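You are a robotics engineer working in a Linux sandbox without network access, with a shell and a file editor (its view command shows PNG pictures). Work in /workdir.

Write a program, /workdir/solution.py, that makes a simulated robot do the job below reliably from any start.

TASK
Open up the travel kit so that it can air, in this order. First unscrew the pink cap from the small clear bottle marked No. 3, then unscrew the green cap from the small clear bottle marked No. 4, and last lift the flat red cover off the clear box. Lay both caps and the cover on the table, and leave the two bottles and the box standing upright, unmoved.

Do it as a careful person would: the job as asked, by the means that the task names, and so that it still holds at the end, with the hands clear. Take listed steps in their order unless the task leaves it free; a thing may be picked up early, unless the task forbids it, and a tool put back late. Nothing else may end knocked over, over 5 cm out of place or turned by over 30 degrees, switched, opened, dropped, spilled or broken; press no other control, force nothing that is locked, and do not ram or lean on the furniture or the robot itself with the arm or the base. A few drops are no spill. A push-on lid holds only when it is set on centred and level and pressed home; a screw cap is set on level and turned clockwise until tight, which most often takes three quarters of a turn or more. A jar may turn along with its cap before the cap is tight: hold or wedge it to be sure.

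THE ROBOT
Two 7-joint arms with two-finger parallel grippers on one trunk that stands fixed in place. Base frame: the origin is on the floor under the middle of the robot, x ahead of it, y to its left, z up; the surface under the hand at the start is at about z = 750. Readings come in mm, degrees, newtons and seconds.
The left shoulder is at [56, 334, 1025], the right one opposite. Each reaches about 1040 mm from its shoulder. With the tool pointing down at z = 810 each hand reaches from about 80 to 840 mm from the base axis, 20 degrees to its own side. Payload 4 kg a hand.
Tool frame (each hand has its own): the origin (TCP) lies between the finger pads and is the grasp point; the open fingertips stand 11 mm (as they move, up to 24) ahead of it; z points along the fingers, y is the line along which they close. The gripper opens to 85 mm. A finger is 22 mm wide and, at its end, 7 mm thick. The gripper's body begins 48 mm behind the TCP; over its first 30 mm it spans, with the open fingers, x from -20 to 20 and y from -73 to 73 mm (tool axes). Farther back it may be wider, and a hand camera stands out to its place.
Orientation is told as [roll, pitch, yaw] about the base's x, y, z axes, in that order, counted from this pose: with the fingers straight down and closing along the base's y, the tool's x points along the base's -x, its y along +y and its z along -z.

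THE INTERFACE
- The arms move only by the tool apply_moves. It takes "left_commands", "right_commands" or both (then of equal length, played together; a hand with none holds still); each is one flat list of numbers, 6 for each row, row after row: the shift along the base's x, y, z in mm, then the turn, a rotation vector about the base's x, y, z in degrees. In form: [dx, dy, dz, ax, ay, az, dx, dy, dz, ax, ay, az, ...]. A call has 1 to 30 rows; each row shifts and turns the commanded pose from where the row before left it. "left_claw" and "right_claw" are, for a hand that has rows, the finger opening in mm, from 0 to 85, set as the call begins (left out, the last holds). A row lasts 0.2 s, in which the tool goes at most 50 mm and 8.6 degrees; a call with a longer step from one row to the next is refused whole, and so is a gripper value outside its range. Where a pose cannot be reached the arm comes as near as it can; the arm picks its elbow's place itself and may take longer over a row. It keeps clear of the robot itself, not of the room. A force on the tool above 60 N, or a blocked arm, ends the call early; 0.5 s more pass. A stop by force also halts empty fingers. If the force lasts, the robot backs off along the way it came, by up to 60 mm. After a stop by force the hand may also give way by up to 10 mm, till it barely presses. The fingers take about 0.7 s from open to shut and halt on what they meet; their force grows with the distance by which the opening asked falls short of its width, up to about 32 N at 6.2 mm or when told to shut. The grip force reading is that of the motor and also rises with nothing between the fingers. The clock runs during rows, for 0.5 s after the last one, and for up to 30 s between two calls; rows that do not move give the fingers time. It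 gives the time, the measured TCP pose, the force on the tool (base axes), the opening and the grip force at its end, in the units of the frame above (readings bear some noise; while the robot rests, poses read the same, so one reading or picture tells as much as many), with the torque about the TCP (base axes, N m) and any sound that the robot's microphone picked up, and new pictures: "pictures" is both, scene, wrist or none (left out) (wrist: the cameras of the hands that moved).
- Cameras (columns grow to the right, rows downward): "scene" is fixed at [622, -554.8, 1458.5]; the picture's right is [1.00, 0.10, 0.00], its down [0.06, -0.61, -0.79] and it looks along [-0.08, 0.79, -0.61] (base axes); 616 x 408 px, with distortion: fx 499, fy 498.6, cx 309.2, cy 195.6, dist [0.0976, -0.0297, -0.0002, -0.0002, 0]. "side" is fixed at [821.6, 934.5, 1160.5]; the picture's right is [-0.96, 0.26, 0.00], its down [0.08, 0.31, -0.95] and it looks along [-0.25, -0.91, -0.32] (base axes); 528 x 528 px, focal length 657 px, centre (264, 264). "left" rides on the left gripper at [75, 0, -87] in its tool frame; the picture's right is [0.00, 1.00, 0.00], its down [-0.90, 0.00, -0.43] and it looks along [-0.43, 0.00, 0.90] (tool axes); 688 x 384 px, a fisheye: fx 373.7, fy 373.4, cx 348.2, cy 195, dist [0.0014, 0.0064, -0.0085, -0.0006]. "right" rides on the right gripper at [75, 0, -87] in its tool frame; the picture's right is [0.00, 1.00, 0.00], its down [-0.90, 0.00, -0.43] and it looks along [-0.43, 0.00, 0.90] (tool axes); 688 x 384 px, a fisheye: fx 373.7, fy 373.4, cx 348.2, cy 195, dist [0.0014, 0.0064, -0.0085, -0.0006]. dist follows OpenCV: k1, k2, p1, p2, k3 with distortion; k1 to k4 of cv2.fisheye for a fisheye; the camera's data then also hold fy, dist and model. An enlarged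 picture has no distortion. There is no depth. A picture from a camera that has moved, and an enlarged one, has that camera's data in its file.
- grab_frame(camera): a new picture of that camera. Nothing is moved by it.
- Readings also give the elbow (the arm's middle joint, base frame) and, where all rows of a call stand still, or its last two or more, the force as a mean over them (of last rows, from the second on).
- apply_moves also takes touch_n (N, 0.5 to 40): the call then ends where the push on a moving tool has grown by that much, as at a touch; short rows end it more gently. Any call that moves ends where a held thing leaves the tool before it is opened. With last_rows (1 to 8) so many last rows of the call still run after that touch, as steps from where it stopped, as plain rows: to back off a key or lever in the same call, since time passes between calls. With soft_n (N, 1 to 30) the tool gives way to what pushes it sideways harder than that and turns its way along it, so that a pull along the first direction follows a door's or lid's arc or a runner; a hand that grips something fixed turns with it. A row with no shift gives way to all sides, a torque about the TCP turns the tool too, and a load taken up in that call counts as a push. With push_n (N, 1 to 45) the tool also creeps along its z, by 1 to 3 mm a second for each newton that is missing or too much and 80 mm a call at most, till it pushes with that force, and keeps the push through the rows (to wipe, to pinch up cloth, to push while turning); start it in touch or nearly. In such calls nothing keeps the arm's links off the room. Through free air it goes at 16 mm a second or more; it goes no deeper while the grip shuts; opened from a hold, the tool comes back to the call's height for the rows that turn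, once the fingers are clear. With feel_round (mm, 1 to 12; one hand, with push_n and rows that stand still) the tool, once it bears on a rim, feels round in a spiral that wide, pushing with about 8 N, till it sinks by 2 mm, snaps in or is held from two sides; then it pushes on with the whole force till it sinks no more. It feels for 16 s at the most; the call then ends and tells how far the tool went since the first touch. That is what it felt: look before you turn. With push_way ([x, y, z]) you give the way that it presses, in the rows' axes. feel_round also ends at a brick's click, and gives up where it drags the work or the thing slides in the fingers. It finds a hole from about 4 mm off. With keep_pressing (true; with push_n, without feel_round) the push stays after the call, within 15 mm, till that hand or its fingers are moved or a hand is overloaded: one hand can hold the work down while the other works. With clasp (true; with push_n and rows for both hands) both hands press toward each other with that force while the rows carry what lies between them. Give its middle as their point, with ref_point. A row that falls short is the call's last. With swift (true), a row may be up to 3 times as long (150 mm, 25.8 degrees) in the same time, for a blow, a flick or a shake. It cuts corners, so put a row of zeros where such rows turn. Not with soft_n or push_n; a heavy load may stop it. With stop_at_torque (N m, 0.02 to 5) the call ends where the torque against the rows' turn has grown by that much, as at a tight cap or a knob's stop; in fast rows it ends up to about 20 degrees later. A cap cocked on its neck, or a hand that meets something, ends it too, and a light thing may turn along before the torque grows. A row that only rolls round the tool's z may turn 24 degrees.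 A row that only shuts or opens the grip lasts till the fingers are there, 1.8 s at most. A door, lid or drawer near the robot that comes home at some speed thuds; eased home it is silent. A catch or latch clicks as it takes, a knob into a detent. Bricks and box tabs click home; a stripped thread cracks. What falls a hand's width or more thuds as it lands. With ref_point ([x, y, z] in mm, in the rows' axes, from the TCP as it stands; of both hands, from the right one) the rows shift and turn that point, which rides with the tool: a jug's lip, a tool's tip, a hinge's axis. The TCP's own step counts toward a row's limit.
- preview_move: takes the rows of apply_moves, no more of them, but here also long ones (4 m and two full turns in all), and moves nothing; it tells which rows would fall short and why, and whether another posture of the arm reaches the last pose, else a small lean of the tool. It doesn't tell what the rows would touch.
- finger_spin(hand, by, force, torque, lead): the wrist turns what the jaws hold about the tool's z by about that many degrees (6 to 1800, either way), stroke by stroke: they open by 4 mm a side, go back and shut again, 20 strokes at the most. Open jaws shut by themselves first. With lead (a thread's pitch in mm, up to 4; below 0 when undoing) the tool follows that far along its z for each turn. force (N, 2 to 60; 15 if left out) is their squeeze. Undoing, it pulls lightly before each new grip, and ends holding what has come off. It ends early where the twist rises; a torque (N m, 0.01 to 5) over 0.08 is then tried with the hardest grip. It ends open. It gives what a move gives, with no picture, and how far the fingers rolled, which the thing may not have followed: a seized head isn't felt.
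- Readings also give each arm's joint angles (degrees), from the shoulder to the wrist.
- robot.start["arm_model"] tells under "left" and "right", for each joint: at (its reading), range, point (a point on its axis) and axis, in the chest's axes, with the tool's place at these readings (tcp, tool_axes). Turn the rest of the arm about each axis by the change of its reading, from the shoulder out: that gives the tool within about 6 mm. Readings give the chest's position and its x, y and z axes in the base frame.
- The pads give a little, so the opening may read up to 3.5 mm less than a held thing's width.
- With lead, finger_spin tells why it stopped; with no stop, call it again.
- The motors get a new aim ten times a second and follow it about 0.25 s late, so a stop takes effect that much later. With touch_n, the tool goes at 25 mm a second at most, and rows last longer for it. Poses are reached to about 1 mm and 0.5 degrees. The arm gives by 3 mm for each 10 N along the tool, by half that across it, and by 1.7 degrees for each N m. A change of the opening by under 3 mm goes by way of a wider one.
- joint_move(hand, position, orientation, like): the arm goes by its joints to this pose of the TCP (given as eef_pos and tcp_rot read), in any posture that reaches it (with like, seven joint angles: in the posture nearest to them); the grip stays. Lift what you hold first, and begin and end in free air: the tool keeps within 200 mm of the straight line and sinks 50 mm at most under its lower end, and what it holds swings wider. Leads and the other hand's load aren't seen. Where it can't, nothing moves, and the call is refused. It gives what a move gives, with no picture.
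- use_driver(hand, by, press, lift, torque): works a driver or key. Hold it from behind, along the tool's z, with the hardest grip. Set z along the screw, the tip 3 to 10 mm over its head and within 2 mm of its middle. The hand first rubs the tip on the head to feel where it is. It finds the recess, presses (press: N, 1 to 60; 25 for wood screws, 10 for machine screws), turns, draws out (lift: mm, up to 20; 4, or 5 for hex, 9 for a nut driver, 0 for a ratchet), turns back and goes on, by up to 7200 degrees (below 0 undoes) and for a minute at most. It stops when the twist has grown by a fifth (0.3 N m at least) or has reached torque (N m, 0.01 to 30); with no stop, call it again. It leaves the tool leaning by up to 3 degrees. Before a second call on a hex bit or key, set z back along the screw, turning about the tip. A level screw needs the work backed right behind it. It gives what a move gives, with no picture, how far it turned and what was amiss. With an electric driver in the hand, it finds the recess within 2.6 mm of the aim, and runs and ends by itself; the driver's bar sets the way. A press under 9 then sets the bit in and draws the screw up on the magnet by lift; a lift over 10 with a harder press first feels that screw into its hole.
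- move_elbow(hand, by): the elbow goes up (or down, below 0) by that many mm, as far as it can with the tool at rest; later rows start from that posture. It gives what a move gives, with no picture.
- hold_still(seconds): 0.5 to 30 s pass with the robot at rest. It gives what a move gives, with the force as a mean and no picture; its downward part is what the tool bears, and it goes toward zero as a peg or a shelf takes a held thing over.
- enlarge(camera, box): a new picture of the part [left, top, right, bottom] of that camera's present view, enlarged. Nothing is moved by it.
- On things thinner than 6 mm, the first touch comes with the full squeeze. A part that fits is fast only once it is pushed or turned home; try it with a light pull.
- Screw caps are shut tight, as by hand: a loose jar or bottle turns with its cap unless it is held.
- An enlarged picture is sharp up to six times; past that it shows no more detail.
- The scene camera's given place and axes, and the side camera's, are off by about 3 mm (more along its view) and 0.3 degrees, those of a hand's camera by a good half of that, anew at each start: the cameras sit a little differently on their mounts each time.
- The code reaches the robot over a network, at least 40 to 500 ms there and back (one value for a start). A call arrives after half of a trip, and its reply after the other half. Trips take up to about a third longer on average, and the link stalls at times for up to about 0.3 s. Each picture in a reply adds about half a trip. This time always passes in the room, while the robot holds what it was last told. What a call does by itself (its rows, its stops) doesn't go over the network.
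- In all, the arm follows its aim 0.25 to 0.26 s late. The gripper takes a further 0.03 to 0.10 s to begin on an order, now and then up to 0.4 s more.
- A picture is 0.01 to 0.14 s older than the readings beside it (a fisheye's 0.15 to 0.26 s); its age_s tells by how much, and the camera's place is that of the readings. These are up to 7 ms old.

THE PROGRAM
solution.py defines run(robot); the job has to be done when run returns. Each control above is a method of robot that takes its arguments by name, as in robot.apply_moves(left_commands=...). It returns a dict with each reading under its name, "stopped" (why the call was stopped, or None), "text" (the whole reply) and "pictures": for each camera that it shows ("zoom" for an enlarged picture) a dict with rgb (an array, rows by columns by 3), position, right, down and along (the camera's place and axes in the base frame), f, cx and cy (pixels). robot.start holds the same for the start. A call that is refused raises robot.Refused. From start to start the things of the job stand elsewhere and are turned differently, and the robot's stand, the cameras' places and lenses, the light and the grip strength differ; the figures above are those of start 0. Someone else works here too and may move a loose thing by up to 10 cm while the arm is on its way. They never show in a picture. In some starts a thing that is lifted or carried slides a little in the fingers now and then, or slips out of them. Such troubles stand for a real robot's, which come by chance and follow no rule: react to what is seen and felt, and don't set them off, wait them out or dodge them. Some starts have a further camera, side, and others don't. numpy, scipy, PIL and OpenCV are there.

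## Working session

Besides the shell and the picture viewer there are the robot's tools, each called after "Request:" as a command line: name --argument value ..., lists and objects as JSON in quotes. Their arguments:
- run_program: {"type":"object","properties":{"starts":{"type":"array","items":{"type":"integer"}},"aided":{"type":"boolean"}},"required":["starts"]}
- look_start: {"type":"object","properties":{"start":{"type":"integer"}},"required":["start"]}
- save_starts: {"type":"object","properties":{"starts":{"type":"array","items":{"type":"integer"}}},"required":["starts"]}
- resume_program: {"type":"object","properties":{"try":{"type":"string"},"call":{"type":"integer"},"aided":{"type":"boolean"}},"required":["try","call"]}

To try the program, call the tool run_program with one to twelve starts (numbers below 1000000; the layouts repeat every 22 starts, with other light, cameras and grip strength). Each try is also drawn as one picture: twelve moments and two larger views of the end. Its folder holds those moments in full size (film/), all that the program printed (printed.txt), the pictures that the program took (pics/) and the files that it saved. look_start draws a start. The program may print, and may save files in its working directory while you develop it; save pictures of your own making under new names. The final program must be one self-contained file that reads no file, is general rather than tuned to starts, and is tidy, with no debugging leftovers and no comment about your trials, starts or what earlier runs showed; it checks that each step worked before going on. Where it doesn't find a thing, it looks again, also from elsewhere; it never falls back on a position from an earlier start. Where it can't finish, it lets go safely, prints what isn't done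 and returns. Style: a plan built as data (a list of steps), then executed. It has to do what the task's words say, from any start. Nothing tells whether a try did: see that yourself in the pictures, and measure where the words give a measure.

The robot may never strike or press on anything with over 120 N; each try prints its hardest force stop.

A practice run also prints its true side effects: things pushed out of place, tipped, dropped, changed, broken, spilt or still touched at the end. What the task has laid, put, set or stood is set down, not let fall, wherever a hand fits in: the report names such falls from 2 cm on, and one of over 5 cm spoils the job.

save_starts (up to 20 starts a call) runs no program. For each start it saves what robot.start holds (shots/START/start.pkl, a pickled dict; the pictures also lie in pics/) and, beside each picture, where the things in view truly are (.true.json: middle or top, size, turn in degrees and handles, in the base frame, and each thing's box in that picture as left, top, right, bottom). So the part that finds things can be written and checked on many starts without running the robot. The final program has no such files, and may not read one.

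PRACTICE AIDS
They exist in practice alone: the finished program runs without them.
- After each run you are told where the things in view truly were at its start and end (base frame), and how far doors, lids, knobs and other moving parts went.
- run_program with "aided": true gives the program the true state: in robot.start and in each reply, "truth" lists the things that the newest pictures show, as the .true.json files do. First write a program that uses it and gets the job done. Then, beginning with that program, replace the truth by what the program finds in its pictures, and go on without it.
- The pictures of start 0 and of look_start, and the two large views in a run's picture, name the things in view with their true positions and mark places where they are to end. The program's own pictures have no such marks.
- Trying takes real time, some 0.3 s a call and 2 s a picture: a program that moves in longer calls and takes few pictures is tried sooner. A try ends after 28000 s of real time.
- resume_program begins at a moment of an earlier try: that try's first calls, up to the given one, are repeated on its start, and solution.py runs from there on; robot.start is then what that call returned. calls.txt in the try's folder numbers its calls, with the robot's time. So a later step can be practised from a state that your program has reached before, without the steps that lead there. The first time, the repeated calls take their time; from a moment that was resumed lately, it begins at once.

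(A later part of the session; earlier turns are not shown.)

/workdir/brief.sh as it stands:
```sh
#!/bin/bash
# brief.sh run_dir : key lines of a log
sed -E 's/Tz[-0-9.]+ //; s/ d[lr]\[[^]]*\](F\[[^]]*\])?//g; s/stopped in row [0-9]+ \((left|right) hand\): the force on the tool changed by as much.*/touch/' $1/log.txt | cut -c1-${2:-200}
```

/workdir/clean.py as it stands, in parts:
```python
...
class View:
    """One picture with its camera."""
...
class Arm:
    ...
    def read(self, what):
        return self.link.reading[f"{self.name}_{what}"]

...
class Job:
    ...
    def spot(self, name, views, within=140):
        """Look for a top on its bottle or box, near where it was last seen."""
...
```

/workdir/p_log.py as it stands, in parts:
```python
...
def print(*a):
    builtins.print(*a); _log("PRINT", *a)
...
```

```bash
cd /workdir; ./brief.sh runs/018_start15 200 | sed -n '/STEP hold_box/,$p'
```

```text
STEP hold_box cover
    SEE 184 cover views 4 [518.3  80.5] at 59.5 yaw -0.4 s 0.94 err [-1.7 -3.5]
  185 t331.3 r n1 {'claw': 85} [619, -330, 1040] [0, 35, -180] F[-0.5, 0.0, -0.7] w84.9/50.1 q[-4, 14, -5, 102, 3, 28, -2]  
  186 t335.9 r n15  [378, 83, 932] [0, 60, 180] F[0.7, 1.1, -0.5] w84.9/50.1 q[98, 39, 21, 112, 71, 49, -140]  
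    SEE 187 cover views 1 [519.1  84.6] at 59.5 yaw 0.1 s 0.97 err [-0.9  0.6]
  188 t339.0 r n5  [380, 85, 822] [0, 60, 180] F[0.5, 0.6, 0.3] w84.9/50.1 q[92, 53, 14, 112, 83, 48, -161]  
    SEE 189 cover views 1 [513.5  84.3] at 59.5 yaw -0.0 s 0.93 err [-6.5  0.3]
  190 t342.2 r n5 {'touch_n': 4} [419, 84, 800] [0, 60, 180] F[0.1, -0.6, -0.5] w84.9/50.1 q[88, 57, 16, 110, 89, 45, -164]  
    SEE 191 cover views 1 [517.  84.] at 59.5 yaw -0.0 s 0.94 err [-3.  0.]
  192 t345.7 r n11 {'touch_n': 4} [462, 84, 772] [0, 60, -180] F[0.0, -1.0, -0.1] w84.9/50.1 q[83, 61, 17, 107, 94, 42, -167]  
  193 t347.6 r n1 {'claw': 70} [462, 85, 772] [0, 60, -180] F[0.9, 0.8, 2.2] w77.0/50.1 q[83, 61, 17, 107, 94, 42, -167]  
STEP lift_cover cover
  194 t348.9 l n1 {'claw': 30} [620, 330, 1041] [0, 35, 180] F[0.8, 0.4, 0.4] w30.2/77.0 q[-2, 13, -2, 102, 1, 28, 0]  
  195 t351.8 l n10  [484, 127, 941] [0, 0, -180] F[0.1, 0.1, 0.1] w30.2/77.0 q[20, 27, -7, 90, 4, 62, -29]  
    SEE 196 cover views 1 [518.   82.1] at 59.5 yaw -0.9 s 0.96 err [-2.  -1.9]
  197 t354.1 l n5  [484, 126, 852] [0, 0, 179] F[0.3, 0.2, 0.6] w30.2/77.0 q[21, 34, -6, 97, 5, 48, -29]  
  198 t357.7 l n21 {'touch_n': 2.0} [484, 125, 838] [0, 0, 179] F[-1.3, 0.1, 0.3] w30.2/77.0 q[21, 36, -6, 98, 5, 46, -29]  STOP touch
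  199 t358.9 l n1  [484, 126, 838] [0, 0, 179] F[0.2, -0.6, -0.1] w30.2/77.0 q[21, 36, -6, 98, 5, 45, -29]  
  200 t360.4 l n1 {'claw': 0} [484, 126, 838] [0, 0, 179] F[0.5, 1.8, -0.3] w11.9/77.0 q[21, 35, -6, 98, 5, 45, -29]  
  201 t362.2 l n5  [484, 126, 844] [0, 0, 179] F[0.8, 1.7, 0.7] w11.9/77.0 q[21, 35, -6, 97, 5, 47, -29] heard: pop  
      TRUTH lid [520, 83, 815] y-1.0 t0
  202 t363.8 l n3  [483, 126, 862] [0, 0, 179] F[0.3, -0.5, -0.5] w0.0/77.0 q[20, 33, -6, 97, 4, 49, -29]  STOP stopped in row 3 (left hand): the held thing left the tool; the commanded pose is now th
      TRUTH lid [520, 82, 815] y-2.0 t7
PRINT Trouble while trying to lift the cover off the box and lay it on the table: the left hand fell short: stopped in row 3 (left hand): the held thing left the tool; the commanded pose is now the me
STEP let_go
  204 t365.6 l n1 {'claw': 40} [483, 126, 862] [0, 0, 179] F[0.2, 0.2, 0.3] w40.0/77.0 q[20, 33, -6, 97, 4, 49, -29]  
  205 t367.1 l n3  [483, 126, 903] [0, 0, 179] F[0.1, -0.4, -0.1] w40.0/77.0 q[20, 30, -7, 94, 4, 55, -28]  
  206 t368.3 l n2  [483, 126, 970] [0, 0, 179] F[-0.3, -0.6, 0.4] w40.0/77.0 q[20, 25, -7, 87, 3, 66, -27]  
  207 t371.2 l n0 {'hand': 'left'} [620, 330, 1040] [0, 35, -180] F[-0.4, 0.1, 0.2] w40.0/77.0 q[-3, 14, -4, 102, 1, 28, -1]  
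  208 t372.4 r n1 {'claw': 85} [462, 85, 772] [0, 60, -180] F[-0.3, 0.6, -1.0] w85.0/40.0 q[83, 61, 17, 107, 94, 42, -166]  
  209 t374.4 r n6  [391, 85, 813] [0, 60, -180] F[0.6, 0.1, -0.1] w85.0/40.0 q[90, 54, 13, 111, 85, 48, -162]  
  210 t376.0 r n4  [391, 85, 970] [0, 60, -180] F[0.3, 0.4, -0.3] w85.0/40.0 q[89, 33, 11, 110, 73, 55, -134]  
  211 t383.7 r n0 {'hand': 'right'} [620, -330, 1040] [0, 35, 180] F[0.5, 0.3, 0.1] w85.0/40.0 q[-4, 14, -5, 102, 3, 28, -3]  
    SEE 215 cover views 4 [514.3  84.9] at 59.5 yaw -2.6 s 0.96 err [-5.7  1.9]
STEP hold_box cover
STEP lift_cover cover
  216 t387.3 l n1 {'claw': 30} [620, 330, 1040] [0, 35, -180] F[0.2, -0.5, -0.2] w30.1/85.0 q[-3, 14, -4, 102, 2, 28, -1]  
  217 t390.1 l n10  [481, 128, 940] [0, 0, 178] F[0.6, 0.1, -0.4] w30.1/85.0 q[20, 27, -7, 91, 3, 62, -26]  
    SEE 218 cover views 1 [515.5  80.8] at 59.5 yaw -2.4 s 0.95 err [-4.5 -2.2]
  219 t392.4 l n5  [482, 124, 853] [0, 0, 177] F[-0.1, 0.2, -0.2] w30.1/85.0 q[21, 34, -6, 97, 4, 48, -27]  
  220 t394.8 l n21 {'touch_n': 2.0} [482, 124, 845] [0, 0, 178] F[-0.6, 0.3, 0.0] w30.1/85.0 q[21, 35, -6, 98, 4, 47, -27]  STOP touch
  221 t395.8 l n1  [482, 124, 846] [0, 0, 178] F[-0.9, 0.2, 0.9] w30.1/85.0 q[21, 35, -6, 98, 4, 47, -27]  
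  222 t397.2 l n1 {'claw': 0} [482, 124, 846] [0, 0, 178] F[0.6, -0.6, -0.4] w11.9/85.0 q[21, 35, -6, 98, 4, 47, -27]  
      TRUTH box [520, 82, 780] y-2.0 t0
  223 t399.1 l n5  [482, 124, 852] [0, 0, 178] F[0.2, 0.6, -0.6] w11.9/85.0 q[21, 34, -6, 97, 4, 48, -27]  
      TRUTH lid [520, 80, 821] y-2.0 t6
  224 t400.2 l n2  [482, 124, 864] [0, 0, 178] F[0.5, -0.3, -0.6] w11.9/85.0 q[21, 33, -6, 96, 4, 50, -27]  
      TRUTH lid [519, 81, 833] y-2.0 t6
STEP lay_cover cover
  225 t403.1 l n10  [506, 257, 813] [0, 0, 178] F[0.4, 0.6, 0.0] w11.9/85.0 q[5, 36, -5, 103, 5, 40, -11]  
      TRUTH box [525, 83, 780] y-4.0 t0; lid [543, 213, 782] y-3.0 t3
  226 t406.5 l n26 {'touch_n': 2.0} [506, 258, 800] [0, 0, 178] F[-0.7, 0.6, 0.9] w11.9/85.0 q[5, 38, -5, 103, 5, 38, -11]  STOP touch
      TRUTH lid [543, 213, 770] y-3.0 t2
  227 t407.7 l n1 {'claw': 30} [506, 258, 800] [0, 0, 178] F[0.0, 0.2, 0.2] w29.9/85.0 q[5, 38, -5, 103, 5, 38, -11]  
      TRUTH lid [543, 214, 768] y-2.0 t0
  228 t409.1 l n3  [506, 257, 841] [0, 0, 178] F[-0.3, 0.0, 0.0] w29.9/85.0 q[5, 33, -5, 101, 4, 44, -10]  
  229 t410.7 l n4  [506, 258, 970] [0, 0, 178] F[0.1, -1.3, 0.0] w29.9/85.0 q[4, 23, -6, 91, 2, 65, -9]  
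  230 t413.6 l n0 {'hand': 'left'} [620, 330, 1040] [0, 35, -180] F[-0.1, -0.8, 0.1] w29.9/85.0 q[-3, 14, -4, 102, 2, 28, -2]  
STEP release cover
  231 t414.6 r n1 {'claw': 85} [620, -330, 1040] [0, 35, 180] F[0.4, 0.0, -0.2] w85.0/29.9 q[-4, 14, -5, 102, 3, 28, -3]  
  232 t415.6 r n0 {'hand': 'right'} [620, -330, 1040] [0, 35, 180] F[-0.1, 0.0, 0.2] w85.0/29.9 q[-4, 14, -5, 102, 3, 28, -3]  
STEP check_laid cover
    SEE 236 cover views 4 [548.5 213.4] at 18.0 yaw -2.6 s 0.96 err [ 5.5 -0.6]
PRINT Both caps and the cover lie on the table.
```

View /workdir/runs/018_start15/film.png

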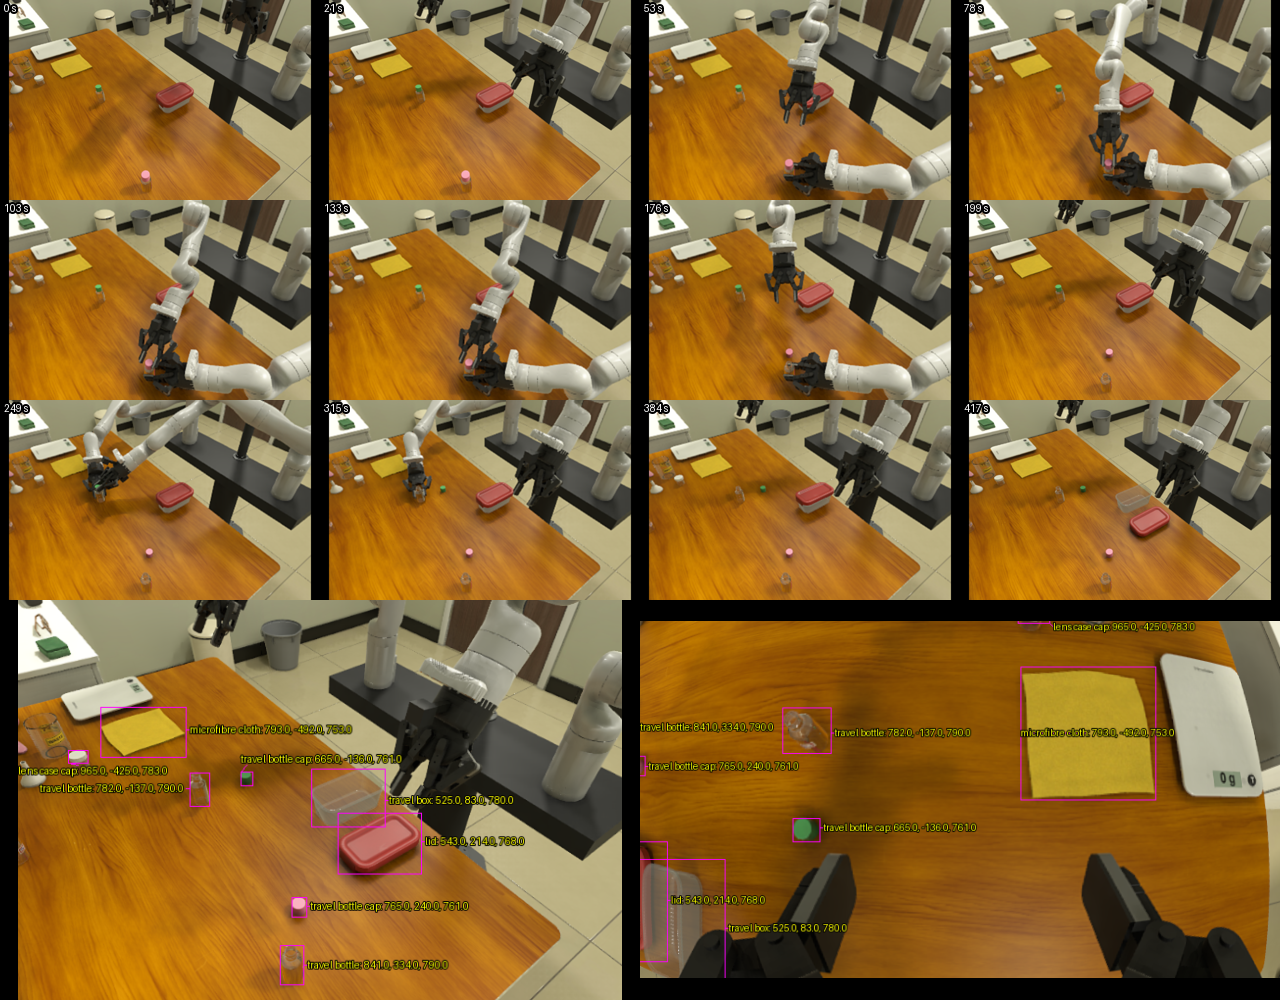

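```bash
cd /workdir; ./brief.sh runs/018_start26 190 | sed -n '/STEP hold_bottle pink/,/STEP check_laid pink/p' | sed -E 's/ q\[[^]]*\]//' | awk 'NR<32 || NR>66'
```

```text
STEP hold_bottle pink
    SEE 10 cover views 4 [463.9 109.8] at 59.5 yaw -0.4 s 0.97 err [-6.1  4.8]
    SEE 10 pink views 4 [789.8 359.7] at 73.5 yaw 0.0 s 0.90 err [-0.2  4.7]
    SEE 10 green views 4 [ 728.9 -104.9] at 73.5 yaw 0.0 s 0.78 err [-1.1 10.1]
    STATION left -54 shift [-15. -14.] (28, 58)
  11 t22.4 l n1 {'claw': 75} [620, 330, 1040] [0, 35, -180] F[-0.3, -0.3, 0.4] w75.4/85.0  
  12 t25.1 l n9  [736, 430, 926] [1, 70, 127] F[0.0, -0.1, 0.0] w75.4/85.0  
    SEE 13 pink views 1 [794.4 357.1] at 73.5 yaw 0.0 s 0.91 err [4.4 2.1]
  14 t27.4 l n5  [742, 429, 815] [1, 70, 127] F[-0.2, 0.2, 0.2] w75.4/85.0  
    SEE 15 pink views 1 [792.8 357.8] at 73.5 yaw 0.0 s 0.90 err [2.8 2.8]
  16 t30.4 l n5 {'touch_n': 4} [765, 394, 799] [1, 70, 127] F[0.3, -0.6, 0.6] w75.4/85.0  
    SEE 17 pink views 1 [793.3 357.2] at 73.5 yaw 0.0 s 0.91 err [3.3 2.2]
  18 t32.9 l n4 {'touch_n': 4} [785, 368, 787] [1, 70, 127] F[0.4, 0.9, 0.8] w75.4/85.0  
    SEE 19 pink views 1 [793.4 356.5] at 73.5 yaw 0.0 s 0.92 err [3.4 1.5]
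  20 t34.3 l n1 {'touch_n': 4} [788, 366, 786] [0, 70, 126] F[-0.2, 0.4, -0.6] w75.4/85.0  
  21 t36.4 l n1 {'claw': 0} [788, 366, 786] [0, 70, 126] F[-0.8, -0.8, -0.1] w33.5/85.0  
      TRUTH bottle [794, 357, 791] y-90.0 t1; bottle cap [794, 357, 824] y-90.0 t1
    SEE 22 pink views 1 [798.1 357.4] at 73.5 yaw 0.0 s 0.94 err [4.1 0.4]
  23 t38.3 l n4  [774, 352, 790] [0, 70, 126] F[0.5, -0.2, -0.7] w33.5/85.0  
      TRUTH bottle [780, 343, 795] y-90.0 t1; bottle cap [780, 343, 828] y-90.0 t1
  24 t39.9 l n4 {'touch_n': 2} [773, 352, 785] [0, 70, 126] F[0.1, 0.6, 0.0] w33.5/85.0  
      TRUTH bottle [779, 343, 790] y-90.0 t1; bottle cap [779, 342, 824] y-90.0 t1
  25 t41.2 l n1 {'claw': 55} [773, 352, 785] [0, 70, 126] F[0.7, 0.1, -0.6] w55.3/85.0  
  26 t42.2 l n1  [773, 352, 785] [0, 70, 126] F[-0.7, 0.5, 0.8] w55.3/85.0  
  27 t43.6 l n1 {'claw': 0} [773, 352, 785] [0, 70, 126] F[-0.3, -0.2, 0.6] w33.8/85.0  
STEP reach_cap pink
  28 t45.0 r n1 {'claw': 40} [620, -330, 1040] [0, 35, 180] F[-0.2, -0.6, 0.6] w39.5/33.8  
  29 t50.0 r n21  [718, 286, 956] [0, 60, -138] F[0.8, -0.2, -0.4] w39.5/33.8  
    SEE 30 pink views 1 [778.3 347.3] at 73.5 yaw 0.0 s 0.96 err [-0.7  4.3]
  31 t52.4 r n6  [742, 313, 857] [0, 60, -138] F[0.4, 0.5, 0.3] w39.5/33.8  
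    SEE 32 pink views 1 [777.8 346.5] at 73.5 yaw 0.0 s 0.97 err [-1.2  3.5]
  58 t103.5 r n4  [765, 339, 836] [0, 60, -152] F[-0.3, -0.3, -0.3] w38.0/33.8  
  59 t104.8 r n1 {'claw': 0} [765, 338, 836] [0, 60, -152] F[0.6, -2.9, 0.5] w26.4/33.8  
  60 t107.1 r n4  [770, 333, 836] [0, 60, -122] F[1.7, -4.4, -0.4] w26.4/33.8  
      TRUTH bottle cap [779, 346, 826] y126.0 t1
  61 t108.7 r n1 {'claw': 38} [770, 334, 836] [0, 60, -122] F[0.3, 0.0, -0.8] w38.0/33.8  
      TRUTH bottle cap [779, 343, 825] y127.0 t1
  62 t111.1 r n4  [765, 339, 836] [0, 59, -152] F[-0.2, 0.2, -1.0] w38.0/33.8  
  63 t112.5 r n1 {'claw': 0} [766, 338, 836] [0, 60, -151] F[1.1, -2.1, -0.7] w26.0/33.8  
  64 t114.6 r n4  [771, 333, 836] [0, 60, -121] F[1.7, -3.9, 1.3] w26.0/33.8  
      TRUTH bottle cap [779, 346, 826] y157.0 t1
  65 t116.2 r n1 {'claw': 38} [771, 334, 835] [1, 59, -121] F[-0.8, 1.0, -0.1] w38.1/33.8  
      TRUTH bottle cap [779, 343, 826] y157.0 t1
  66 t118.5 r n4  [766, 339, 835] [0, 60, -152] F[0.5, 0.2, -0.6] w38.1/33.8  
  67 t119.8 r n1 {'claw': 0} [767, 338, 835] [0, 60, -152] F[0.4, -2.5, 1.0] w26.2/33.8  
  68 t122.0 r n4  [770, 333, 836] [0, 60, -121] F[2.6, -1.8, 0.3] w26.2/33.8  
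  69 t123.1 r n1 {'claw': 38} [769, 335, 835] [0, 60, -122] F[0.1, 0.0, -0.8] w38.2/33.8  
  70 t125.4 r n4  [765, 340, 835] [0, 60, -152] F[-0.7, 0.1, 0.1] w38.2/33.8  
  71 t126.5 r n1 {'claw': 0} [766, 338, 835] [0, 60, -151] F[0.5, -2.0, 1.1] w26.4/33.8  
  72 t128.7 r n4  [771, 333, 835] [1, 59, -121] F[0.3, -4.6, 0.2] w25.8/33.8  
      TRUTH bottle cap [779, 346, 826] y-142.0 t1
  73 t130.2 r n1 {'claw': 38} [771, 334, 835] [1, 59, -121] F[0.0, 0.1, 0.7] w37.9/33.8  
  74 t132.4 r n4  [765, 338, 836] [0, 60, -152] F[0.6, 0.4, 0.0] w37.9/33.8  
  75 t133.8 r n1 {'claw': 0} [765, 338, 836] [0, 60, -152] F[0.6, -2.4, 2.3] w26.4/33.8  
  76 t136.0 r n4  [770, 333, 837] [0, 60, -122] F[0.2, -3.4, 1.5] w26.4/33.8  
  77 t137.5 r n1 {'claw': 38} [770, 333, 837] [0, 59, -121] F[-0.5, 0.3, 0.9] w38.3/33.8  
  78 t139.9 r n4  [765, 339, 835] [-1, 60, -152] F[0.3, -0.6, -0.2] w38.3/33.8  
  79 t141.0 r n1 {'claw': 0} [766, 338, 836] [0, 60, -152] F[1.2, -2.9, 1.3] w26.0/33.8  
  80 t143.3 r n4  [771, 334, 836] [1, 60, -121] F[1.9, -3.8, 0.8] w26.0/33.8  
  81 t144.4 r n1 {'claw': 38} [770, 335, 836] [0, 60, -122] F[-0.2, 0.4, -0.8] w38.6/33.8  
  82 t146.6 r n4  [765, 340, 836] [0, 59, -152] F[0.5, 0.2, 0.9] w38.6/33.8  
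  83 t147.9 r n1 {'claw': 0} [765, 339, 835] [0, 60, -152] F[1.4, -1.9, 0.8] w26.0/33.8  
      TRUTH bottle cap [778, 345, 828] y-55.0 t3
  84 t150.1 r n4  [771, 333, 836] [0, 60, -121] F[0.9, -4.0, -0.2] w26.0/33.8  
  85 t151.5 r n15 {'touch_n': 3.5} [770, 335, 838] [0, 60, -122] F[0.2, -2.3, 0.5] w26.0/33.8  STOP touch
      TRUTH bottle cap [777, 347, 830] y-24.0 t3
  86 t152.6 r n2 {'touch_n': 3} [770, 335, 835] [0, 60, -123] F[0.3, -2.0, -0.5] w26.0/33.8  
  87 t153.8 r n1 {'claw': 38} [769, 336, 836] [0, 60, -123] F[-0.2, -0.2, -0.1] w37.9/33.8  
      TRUTH bottle cap [777, 347, 827] y-21.0 t2
  88 t154.7 r n1  [770, 336, 836] [0, 60, -123] F[0.7, -0.2, -0.3] w37.9/33.8  
  89 t155.9 l n2 {'touch_n': 2} [773, 351, 787] [0, 70, 126] F[0.3, 0.3, 0.0] w33.8/37.9  
      TRUTH bottle [779, 342, 791] y-91.0 t2
  90 t157.2 l n1 {'claw': 55} [773, 351, 786] [1, 70, 126] F[-1.4, -0.3, 1.2] w55.2/37.9  
      TRUTH bottle [779, 343, 790] y-90.0 t0; bottle cap [779, 343, 826] y-14.0 t0
  91 t158.3 l n1  [773, 351, 786] [0, 70, 126] F[-0.1, -0.8, 0.4] w55.2/37.9  
  92 t159.6 l n1 {'claw': 0} [773, 351, 786] [0, 70, 126] F[0.2, -0.1, 0.2] w33.8/37.9  
  93 t162.0 r n4  [765, 339, 836] [0, 60, -152] F[-0.1, 0.3, 0.2] w37.9/33.8  
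  94 t163.3 r n1 {'claw': 0} [766, 338, 835] [0, 60, -152] F[1.4, -2.3, -0.1] w26.3/33.8  
  95 t165.5 r n4  [771, 334, 836] [0, 60, -123] F[1.2, -2.5, 0.7] w26.3/33.8  
      TRUTH bottle [779, 346, 790] y-90.0 t0; bottle cap [779, 346, 827] y10.0 t1
  96 t167.0 r n15 {'touch_n': 3.5} [771, 335, 839] [0, 60, -123] F[-0.6, -1.6, -0.2] w26.3/33.8  STOP touch
      TRUTH bottle cap [779, 347, 830] y11.0 t1
  97 t168.2 r n2 {'touch_n': 3} [770, 335, 836] [0, 60, -122] F[0.7, -2.0, 0.1] w26.3/33.8  
      TRUTH bottle cap [778, 347, 827] y11.0 t0
  98 t169.3 r n1 {'claw': 38} [769, 336, 836] [0, 60, -122] F[0.5, -0.3, 0.0] w37.9/33.8  
  99 t170.3 r n1  [770, 335, 836] [0, 60, -122] F[0.1, -0.5, 0.6] w37.9/33.8  
  100 t171.4 l n2 {'touch_n': 2} [773, 351, 786] [0, 70, 126] F[-0.5, -0.6, 0.9] w33.8/37.9  
      TRUTH bottle [779, 343, 790] y-91.0 t0
  101 t172.6 l n1 {'claw': 55} [773, 351, 785] [0, 70, 126] F[-0.5, -0.1, -0.4] w55.3/37.9  
  102 t173.6 l n1  [773, 352, 785] [0, 70, 126] F[0.3, -0.1, 0.4] w55.3/37.9  
  103 t174.9 l n1 {'claw': 0} [773, 352, 785] [0, 70, 126] F[-0.3, 0.1, -0.3] w33.6/37.9  
  104 t177.2 r n4  [764, 340, 836] [0, 60, -152] F[0.6, 0.4, -1.1] w37.9/33.6  
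  105 t178.4 r n1 {'claw': 0} [766, 338, 837] [0, 60, -152] F[0.2, -2.8, 1.2] w26.6/33.2  
      TRUTH bottle [779, 344, 790] y-91.0 t2
  106 t180.6 r n4  [770, 334, 837] [1, 60, -121] F[1.7, -4.1, 1.4] w26.6/33.2  
  107 t182.1 r n15 {'touch_n': 3.5} [769, 335, 840] [1, 60, -121] F[0.4, -2.1, 1.9] w26.6/33.2  STOP touch
      TRUTH bottle cap [776, 347, 831] y45.0 t1
  108 t183.5 r n3 {'touch_n': 3} [771, 336, 837] [0, 60, -122] F[-0.9, -2.3, 2.1] w26.6/33.2  
      TRUTH bottle cap [779, 348, 827] y45.0 t1
  109 t184.7 r n1 {'claw': 38} [771, 336, 836] [0, 60, -122] F[-1.2, 0.0, -0.4] w37.9/33.2  
  110 t185.6 r n1  [771, 336, 836] [0, 60, -122] F[0.5, -0.3, 0.1] w37.9/33.2  
  111 t186.6 l n1 {'touch_n': 2} [773, 351, 786] [0, 70, 126] F[0.4, 0.5, 0.9] w33.2/37.9  
  112 t187.9 l n1 {'claw': 55} [773, 351, 786] [0, 70, 126] F[-0.3, 0.4, -1.4] w54.8/37.9  
      TRUTH bottle [780, 344, 790] y-90.0 t0; bottle cap [780, 344, 826] y48.0 t0
  113 t188.9 l n1  [773, 351, 786] [0, 70, 126] F[0.1, 1.5, -0.3] w54.8/37.9  
  114 t190.3 l n1 {'claw': 0} [773, 351, 786] [0, 70, 126] F[-0.4, 0.6, 0.9] w33.6/37.9  
      TRUTH bottle cap [778, 342, 826] y47.0 t0
  115 t192.7 r n4  [767, 340, 835] [-1, 60, -152] F[-0.2, -0.3, 0.0] w37.9/33.6  
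  116 t193.8 r n1 {'claw': 0} [768, 339, 836] [0, 60, -152] F[1.9, -1.7, 0.3] w25.7/33.6  
  117 t196.0 r n4  [773, 336, 836] [0, 60, -122] F[1.0, -2.4, 0.8] w25.7/33.6  
      TRUTH bottle cap [778, 345, 827] y78.0 t0
  118 t197.5 r n15 {'touch_n': 3.5} [771, 336, 840] [0, 60, -122] F[0.8, -2.3, 0.1] w25.7/33.6  STOP touch
      TRUTH bottle cap [776, 345, 830] y78.0 t1
  119 t198.7 r n2 {'touch_n': 3} [771, 336, 836] [0, 60, -122] F[1.6, -1.5, 0.9] w25.7/33.6  
      TRUTH bottle cap [777, 345, 827] y78.0 t1
  120 t199.8 r n1 {'claw': 38} [770, 336, 836] [0, 60, -122] F[0.2, 1.0, -0.3] w38.9/33.6  
  121 t200.9 r n1  [770, 336, 836] [0, 60, -122] F[-0.3, 1.0, 0.9] w38.9/33.6  
  122 t201.9 l n1 {'touch_n': 2} [772, 351, 786] [0, 70, 126] F[-0.1, -1.1, -0.7] w33.6/38.9  
  123 t203.0 l n1 {'claw': 55} [773, 351, 786] [0, 70, 126] F[-0.4, 0.1, -0.2] w55.1/38.9  
  124 t204.0 l n1  [773, 351, 786] [0, 70, 126] F[-0.2, -0.2, 0.6] w55.1/38.9  
  125 t205.4 l n1 {'claw': 0} [773, 351, 786] [0, 70, 126] F[0.8, -0.2, 0.2] w33.4/38.9  
  126 t208.2 r n4  [766, 341, 836] [0, 60, -152] F[0.2, -0.3, 0.3] w38.9/33.4  
  127 t209.6 r n1 {'claw': 0} [767, 340, 838] [0, 60, -152] F[2.2, -2.2, -0.9] w25.7/33.4  
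      TRUTH bottle [779, 344, 790] y-92.0 t2
  128 t211.8 r n4  [771, 335, 838] [0, 60, -122] F[1.6, -1.8, 1.0] w25.7/33.4  
  129 t216.3 r n15 {'touch_n': 3.5} [772, 336, 872] [0, 60, -122] F[0.5, 0.6, 0.3] w25.7/33.4  
      TRUTH bottle cap [778, 346, 861] y109.0 t0
STEP lay_cap pink
  130 t219.7 r n11  [729, 266, 788] [0, 60, -138] F[1.1, -0.1, 0.7] w25.7/33.4  
      TRUTH bottle cap [738, 274, 777] y93.0 t0
  131 t223.8 r n24 {'touch_n': 2.0} [729, 266, 772] [0, 60, -138] F[0.4, 0.2, 0.8] w25.7/33.4  STOP touch
      TRUTH bottle cap [738, 274, 761] y93.0 t0
  132 t225.2 r n1 {'claw': 50} [729, 266, 772] [0, 60, -138] F[0.9, 0.0, 0.6] w49.4/33.4  
  133 t227.2 r n6  [676, 220, 812] [0, 60, -138] F[-0.1, 0.5, -0.8] w49.4/33.4  
  134 t228.7 r n4  [676, 220, 970] [0, 60, -138] F[-0.4, -0.4, -0.2] w49.4/33.4  
  135 t231.9 r n0 {'hand': 'right'} [620, -330, 1040] [0, 35, 180] F[1.0, -0.9, 0.1] w49.4/33.4  
STEP release pink
  136 t233.4 l n4  [787, 365, 790] [0, 70, 126] F[-0.3, -0.2, -0.8] w33.4/49.4  
      TRUTH bottle [793, 357, 794] y-92.0 t2
  137 t235.0 l n4 {'touch_n': 2} [788, 365, 787] [0, 70, 126] F[0.7, -0.3, 0.0] w33.4/49.4  
      TRUTH bottle [793, 357, 790] y-92.0 t2
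  138 t236.3 l n1 {'claw': 55} [788, 365, 786] [0, 70, 126] F[-0.2, 0.6, 0.0] w54.8/49.4  
      TRUTH bottle [794, 356, 790] y-92.0 t0
  139 t237.3 l n1  [788, 365, 786] [0, 70, 126] F[0.0, -0.4, -0.1] w54.8/49.4  
  140 t238.6 l n1 {'claw': 0} [788, 365, 786] [0, 70, 126] F[-0.1, -0.9, -0.3] w33.5/49.4  
  141 t240.0 l n1 {'claw': 85} [788, 365, 786] [0, 70, 126] F[-0.7, 0.1, -0.1] w85.2/49.4  
  142 t241.9 l n6  [741, 428, 814] [0, 70, 126] F[1.0, -0.5, 1.4] w85.2/49.4  
  143 t243.5 l n4  [741, 428, 971] [0, 70, 126] F[0.3, -0.7, 0.2] w85.2/49.4  
  144 t248.6 l n0 {'hand': 'left'} [620, 331, 1040] [0, 35, 180] F[0.2, 0.2, 0.7] w85.2/49.4  
STEP check_laid pink
```

```bash
cd /workdir; ls runs/018_start26; cat runs/018_start26/printed.txt; sed -n 1,5p runs/018_start26/calls.txt; ./brief.sh runs/016_start7 190 | grep -n -B8 -A14 "left the tool" | sed -E 's/ q\[[^]]*\]//' | head -60
```

```text
calls.txt
film
film.png
log.txt
pics
printed.txt
solution.py
Both caps and the cover lie on the table.
1 8.4 s joint_move
2 16.6 s joint_move
3 16.9 s grab_frame
4 17.3 s grab_frame
5 17.7 s grab_frame
78-  67 t115.4 r n9  [806, 190, 836] [0, 60, -122] F[0.8, -0.6, 1.1] w26.3/33.4  
79-  68 t117.2 r n6  [806, 190, 842] [0, 60, -122] F[-0.2, -0.3, -0.3] w26.3/33.4  
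80-      TRUTH bottle cap [813, 202, 832] y-56.0 t1
81-  69 t119.7 r n9 {'touch_n': 4} [806, 190, 867] [0, 60, -122] F[0.2, -0.1, -0.3] w26.3/33.4  
82-      TRUTH bottle cap [813, 202, 857] y-56.0 t1
83-STEP lay the pink cap on the table
84-  70 t123.5 r n13  [753, 129, 787] [0, 60, -147] F[0.0, 0.6, 0.8] w0.0/33.4  
85-      TRUTH bottle cap [736, 121, 763] y-67.0 t90
86:  71 t124.3 r n21 {'touch_n': 2.0} [752, 128, 786] [0, 60, -147] F[0.5, -0.2, 0.4] w0.0/33.4  STOP stopped in row 1 (right hand): the held thing left the tool; 
87-  72 t125.7 r n1 {'claw': 50} [753, 128, 787] [0, 60, -147] F[0.0, -0.3, -0.1] w49.6/33.4  
88-  73 t127.5 r n6  [694, 90, 827] [0, 60, -147] F[-0.2, -0.7, 1.0] w49.6/33.4  
89-  74 t129.1 r n4  [694, 91, 970] [0, 60, -147] F[0.7, 0.1, 0.0] w49.6/33.4  
90-  75 t132.1 r n0 {'hand': 'right'} [620, -330, 1041] [0, 35, 180] F[-0.3, -0.2, 0.6] w49.6/33.4  
91-STEP leave the bottle of the pink cap standing
92-  76 t133.3 l n1 {'claw': 75} [811, 208, 786] [-1, 70, 113] F[0.0, -0.7, 0.5] w74.6/49.6  
93-  77 t135.2 l n6  [779, 280, 814] [-1, 70, 113] F[0.0, 0.5, -0.5] w74.6/49.6  
94-  78 t136.7 l n4  [778, 280, 970] [0, 70, 114] F[0.3, -0.5, 0.2] w74.6/49.6  
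95-  79 t141.7 l n0 {'hand': 'left'} [620, 330, 1040] [0, 35, -180] F[0.2, 0.1, 0.2] w74.6/49.6  
96-STEP hold the bottle with the green cap
97-    SEE 83 cover h59.5 views 4 [492.6 -47.5] yaw -0.2 s 0.88 err [-0.4  2.5]
98-    SEE 83 green h73.5 views 4 [ 751.1 -270.6] yaw 0.0 s 0.85 err [-1.9 -0.6]
99-    STATION right 60 shift [0. 0.] (-64, -20)
100-  84 t143.9 r n1 {'claw': 75} [620, -330, 1040] [0, 35, 180] F[-0.2, -1.0, 0.2] w74.6/74.6  
```

Request:
save_starts --starts '[40,41,42,43,44,45,46,47,48,49,50,51,52,53,54,55,56,57,58,59]'

```text
shots/40: start.pkl, pics/000_scene.true.json, pics/000_right.true.json, pics/000_left.true.json, pics/000_side.true.json
shots/41: start.pkl, pics/000_scene.true.json, pics/000_right.true.json, pics/000_left.true.json, pics/000_side.true.json
shots/42: start.pkl, pics/000_scene.true.json, pics/000_right.true.json, pics/000_left.true.json, pics/000_side.true.json
shots/43: start.pkl, pics/000_scene.true.json, pics/000_right.true.json, pics/000_left.true.json, pics/000_side.true.json
shots/44: start.pkl, pics/000_scene.true.json, pics/000_right.true.json, pics/000_left.true.json, pics/000_side.true.json
shots/45: start.pkl, pics/000_scene.true.json, pics/000_right.true.json, pics/000_left.true.json, pics/000_side.true.json
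shots/46: start.pkl, pics/000_scene.true.json, pics/000_right.true.json, pics/000_left.true.json, pics/000_side.true.json
shots/47: start.pkl, pics/000_scene.true.json, pics/000_right.true.json, pics/000_left.true.json, pics/000_side.true.json
shots/48: start.pkl, pics/000_scene.true.json, pics/000_right.true.json, pics/000_left.true.json, pics/000_side.true.json
shots/49: start.pkl, pics/000_scene.true.json, pics/000_right.true.json, pics/000_left.true.json, pics/000_side.true.json
shots/50: start.pkl, pics/000_scene.true.json, pics/000_right.true.json, pics/000_left.true.json, pics/000_side.true.json
shots/51: start.pkl, pics/000_scene.true.json, pics/000_right.true.json, pics/000_left.true.json, pics/000_side.true.json
shots/52: start.pkl, pics/000_scene.true.json, pics/000_right.true.json, pics/000_left.true.json, pics/000_side.true.json
shots/53: start.pkl, pics/000_scene.true.json, pics/000_right.true.json, pics/000_left.true.json, pics/000_side.true.json
shots/54: start.pkl, pics/000_scene.true.json, pics/000_right.true.json, pics/000_left.true.json, pics/000_side.true.json
shots/55: start.pkl, pics/000_scene.true.json, pics/000_right.true.json, pics/000_left.true.json, pics/000_side.true.json
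shots/56: start.pkl, pics/000_scene.true.json, pics/000_right.true.json, pics/000_left.true.json, pics/000_side.true.json
shots/57: start.pkl, pics/000_scene.true.json, pics/000_right.true.json, pics/000_left.true.json, pics/000_side.true.json
shots/58: start.pkl, pics/000_scene.true.json, pics/000_right.true.json, pics/000_left.true.json, pics/000_side.true.json
shots/59: start.pkl, pics/000_scene.true.json, pics/000_right.true.json, pics/000_left.true.json, pics/000_side.true.json
```

Request:
save_starts --starts '[60,61,62,63,64,65,66,67,68,69,70,71,72,73,74,75,76,77,78,79]'

```text
shots/60: start.pkl, pics/000_scene.true.json, pics/000_right.true.json, pics/000_left.true.json, pics/000_side.true.json
shots/61: start.pkl, pics/000_scene.true.json, pics/000_right.true.json, pics/000_left.true.json, pics/000_side.true.json
shots/62: start.pkl, pics/000_scene.true.json, pics/000_right.true.json, pics/000_left.true.json, pics/000_side.true.json
shots/63: start.pkl, pics/000_scene.true.json, pics/000_right.true.json, pics/000_left.true.json, pics/000_side.true.json
shots/64: start.pkl, pics/000_scene.true.json, pics/000_right.true.json, pics/000_left.true.json, pics/000_side.true.json
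shots/65: start.pkl, pics/000_scene.true.json, pics/000_right.true.json, pics/000_left.true.json, pics/000_side.true.json
shots/66: start.pkl, pics/000_scene.true.json, pics/000_right.true.json, pics/000_left.true.json, pics/000_side.true.json
shots/67: start.pkl, pics/000_scene.true.json, pics/000_right.true.json, pics/000_left.true.json, pics/000_side.true.json
shots/68: start.pkl, pics/000_scene.true.json, pics/000_right.true.json, pics/000_left.true.json, pics/000_side.true.json
shots/69: start.pkl, pics/000_scene.true.json, pics/000_right.true.json, pics/000_left.true.json, pics/000_side.true.json
shots/70: start.pkl, pics/000_scene.true.json, pics/000_right.true.json, pics/000_left.true.json, pics/000_side.true.json
shots/71: start.pkl, pics/000_scene.true.json, pics/000_right.true.json, pics/000_left.true.json, pics/000_side.true.json
shots/72: start.pkl, pics/000_scene.true.json, pics/000_right.true.json, pics/000_left.true.json, pics/000_side.true.json
shots/73: start.pkl, pics/000_scene.true.json, pics/000_right.true.json, pics/000_left.true.json, pics/000_side.true.json
shots/74: start.pkl, pics/000_scene.true.json, pics/000_right.true.json, pics/000_left.true.json, pics/000_side.true.json
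shots/75: start.pkl, pics/000_scene.true.json, pics/000_right.true.json, pics/000_left.true.json, pics/000_side.true.json
shots/76: start.pkl, pics/000_scene.true.json, pics/000_right.true.json, pics/000_left.true.json, pics/000_side.true.json
shots/77: start.pkl, pics/000_scene.true.json, pics/000_right.true.json, pics/000_left.true.json, pics/000_side.true.json
shots/78: start.pkl, pics/000_scene.true.json, pics/000_right.true.json, pics/000_left.true.json, pics/000_side.true.json
shots/79: start.pkl, pics/000_scene.true.json, pics/000_right.true.json, pics/000_left.true.json, pics/000_side.true.json
```

```bash
cd /workdir; python3 - <<'P'
import pickle
s=pickle.load(open('shots/3/start.pkl','rb'))
print(list(s.keys())); print(list(s['pictures']))
P
ls shots/3 shots/3/pics; head -c 1200 shots/3/pics/*scene.true.json; echo; cat t8.py; sed -n 1,40p kin.py
```

```text
['stopped', 'text', 't', 'left_eef_pos', 'left_tcp_rot', 'left_contact_force', 'left_ft_torque', 'left_width', 'left_grasp_force', 'left_joint angles', 'left_elbow', 'right_eef_pos', 'right_tcp_rot', 'right_contact_force', 'right_ft_torque', 'right_width', 'right_grasp_force', 'right_joint angles', 'right_elbow', 'chest position', 'chest axes', 'pictures', 'arm_model']
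['scene', 'right', 'left', 'side']
shots/3:
pics
start.pkl

shots/3/pics:
000_left.json
000_left.png
000_left.true.json
000_right.json
000_right.png
000_right.true.json
000_scene.json
000_scene.png
000_scene.true.json
000_side.json
000_side.png
000_side.true.json
{"time_s": 0.0, "things": [{"name": "travel bottle", "centre": [790.0, 242.0, 790.0], "size": [34.0, 34.0, 80.0], "yaw": -90.0, "tilt": 0, "foot_top_z": [750.0, 829.0], "box": [148, 334, 175, 372]}, {"name": "travel bottle", "centre": [730.0, -228.0, 790.0], "size": [34.0, 34.0, 80.0], "yaw": -90.0, "tilt": 0, "foot_top_z": [750.0, 829.0], "box": [93, 191, 114, 218]}, {"name": "travel box", "centre": [470.0, -8.0, 780.0], "size": [162.0, 90.0, 61.0], "yaw": 0.0, "tilt": 0, "foot_top_z": [750.0, 811.0], "box": [218, 203, 282, 236]}, {"name": "travel bottle cap", "centre": [730.0, -228.0, 823.0], "size": [26.0, 26.0, 22.0], "yaw": -90.0, "tilt": 0, "foot_top_z": [812.0, 835.0], "box": [92, 181, 106, 196]}, {"name": "lid", "centre": [470.0, -8.0, 809.0], "size": [170.0, 98.0, 17.0], "yaw": 0.0, "tilt": 0, "foot_top_z": [801.0, 818.0], "box": [210, 178, 286, 224]}]}
import pickle,time
from kin import layout
exec(open('clean.py').read())
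class R: pass
for i in range(22):
    r=R(); r.start=pickle.load(open(f'shots/{i}/start.pkl','rb')); j=Job(r); b,p,g=layout(i)
    j.seen={'cover':Seen(b,0,1),'pink':Seen(p,0,1),'green':Seen(g,0,1)}
    line=f'{i} {b}'
    for n,xy in(('pink',p),('green',g)):
        h,w=j.arms if xy[1]>0 else j.arms[::-1]
        t=time.time(); s=bottle_station(h,w,xy,j.bodies(but=n))
        line+=f' | {n} az {s.home.azimuth} shift {(s.hold.xy-xy).round()} {s.stroke} bear {w.bearing(s.hold.xy):.0f} {time.time()-t:.1f}s'
    print(line)
import numpy as np, pickle, json, glob
from dev import *
from scipy.spatial import cKDTree
s=pickle.load(open('shots/0/start.pkl','rb'))
ARM={h:Arm(s['arm_model'][h],np.array(s['chest position'])) for h in('left','right')}
SG={'left':(-1,1,1,1),'right':(1,-1,-1,-1)}
SH={'left':np.array([60,330,1024.7]),'right':np.array([60,-330,1024.7])}
LU,LF,LH=420.8,314.4,309.5
def postures(h,p,R,sw):
    """analytic postures for swivel angle sw (0 = elbow up)"""
    S=SH[h]; W=p-LH*R[:,2]; d=W-S; L=np.linalg.norm(d)
    if L>LU+LF-1: return []
    u=d/L; a=(LU**2-LF**2+L*L)/(2*L); r=np.sqrt(max(LU**2-a*a,0))
    up=np.array([0,0,1.])-u[2]*u; up/=np.linalg.norm(up); sd=np.cross(up,u)
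    E=S+a*u+r*(np.cos(np.radians(sw))*up+np.sin(np.radians(sw))*sd)
    e=(E-S)/LU; f=(W-E)/LF
    a1=np.degrees(np.arctan2(e[1],e[0])); q2=np.degrees(np.arccos(e[2]))
    M=Rz(a1)@Ry(q2); g=M.T@f
    a3=np.degrees(np.arctan2(g[1],g[0])); q4=np.degrees(np.arccos(g[2]))
    M=M@Rz(a3)@Ry(q4); g=M.T@R[:,2]; out=[]
    for sg in(1,-1):
        a5=np.degrees(np.arctan2(sg*g[1],sg*g[0])); q6=sg*np.degrees(np.arccos(np.clip(g[2],-1,1)))
        N=(M@Rz(a5)@Ry(q6)).T@R@Rz(180); a7=np.degrees(np.arctan2(N[1,0],N[0,0]))
        k=SG[h]; out.append((np.array([k[0]*a1,q2,k[1]*a3,q4,k[2]*a5,q6,k[3]*a7]),E,W))
    return out
def box(x,y,z,st=7):
    ax=[np.linspace(a,b,max(2,int((b-a)/st)+1)) for a,b in(x,y,z)]
    G=np.stack(np.meshgrid(*ax,indexing='ij'),-1); m=np.ones(G.shape[:3],bool); m[1:-1,1:-1,1:-1]=False
    return G[m]
def cyl(r,z0,z1):
    a=np.linspace(0,2*np.pi,32,endpoint=False); return np.array([[r*np.cos(t),r*np.sin(t),z] for z in np.arange(z0,z1+1,8) for t in a])
def handpts(w):
    tip=11+13*np.sqrt(max(0,1-(w/85)**2)); P=[]
    for sg in(1,-1):
        P.append(box((-11,11),(w/2,w/2+7),(tip-38,tip),4)*[1,sg,1])
        P.append(box((-14,14),(w/2+2,w/2+22),(tip-50,tip-36),5)*[1,sg,1])
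        P.append(box((-20,20),(w/2-3,w/2+25),(tip-62,tip-44),5)*[1,sg,1])
    yb=58+15*w/85
    P+= [box((-20,20),(-yb,yb),(-85,-44)),cyl(38,-140,-82),cyl(46,-350,-140),box((-58,-35),(-20,20),(-118,-78)),box((55,90),(-22,22),(-118,-75)),box((40,88),(-48,48),(-165,-130))]
    return np.concatenate(P)
```

```bash
cd /workdir; cat > v1.py <<'P'
import pickle,sys,json,glob
from multiprocessing import Pool
exec(open('clean.py').read())
class R: pass
def truth(i):
    T=[t for f in glob.glob(f'shots/{i}/pics/*.true.json') for t in json.load(open(f))['things']]
    b=np.array([t for t in T if t['name'] in('travel box','lid')][0]['centre'][:2])
    return {'cover':b,'pink':b+[320,250],'green':b+[260,-220]}
def one(i):
    out=[]; tr=truth(i)
    for cams in (['scene','right','left','side'],['scene','right','left']):
        r=R(); r.start=pickle.load(open(f'shots/{i}/start.pkl','rb')); j=Job(r)
        V=[View(r.start['pictures'][c]) for c in cams if c in r.start['pictures']]
        for n in j.closed:
            s=j.spot(n,V)
            e=np.linalg.norm(s.xy-tr[n]) if s else None
            if e is None or e>14 or s.score<0.68: out.append(f"{len(V)}:{n} "+("none" if e is None else f"e{e:.0f} s{s.score:.2f}"))
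    return i,list(r.start['pictures']),out
if __name__=='__main__':
    with Pool(4) as p:
        for i,c,o in p.map(one,range(int(sys.argv[1]),int(sys.argv[2]))):
            if o or len(c)<4: print(i,len(c),o)
P
nproc; time OMP_NUM_THREADS=1 python3 v1.py 0 80
```

```text
2
8 4 ['3:pink e18 s0.79']
12 4 ['4:green e5 s0.65', '3:green e5 s0.65']
36 4 ['3:green e6 s0.57']
37 4 ['3:pink e15 s0.74']
41 4 ['4:green e2 s0.67', '3:green e2 s0.67']
43 4 ['4:green e1 s0.63']
58 4 ['3:pink e3 s0.64']
66 4 ['4:cover e1 s0.66']
77 4 ['3:green e4 s0.65']
real	0m35.461s
user	1m5.773s
sys	0m1.345s
```

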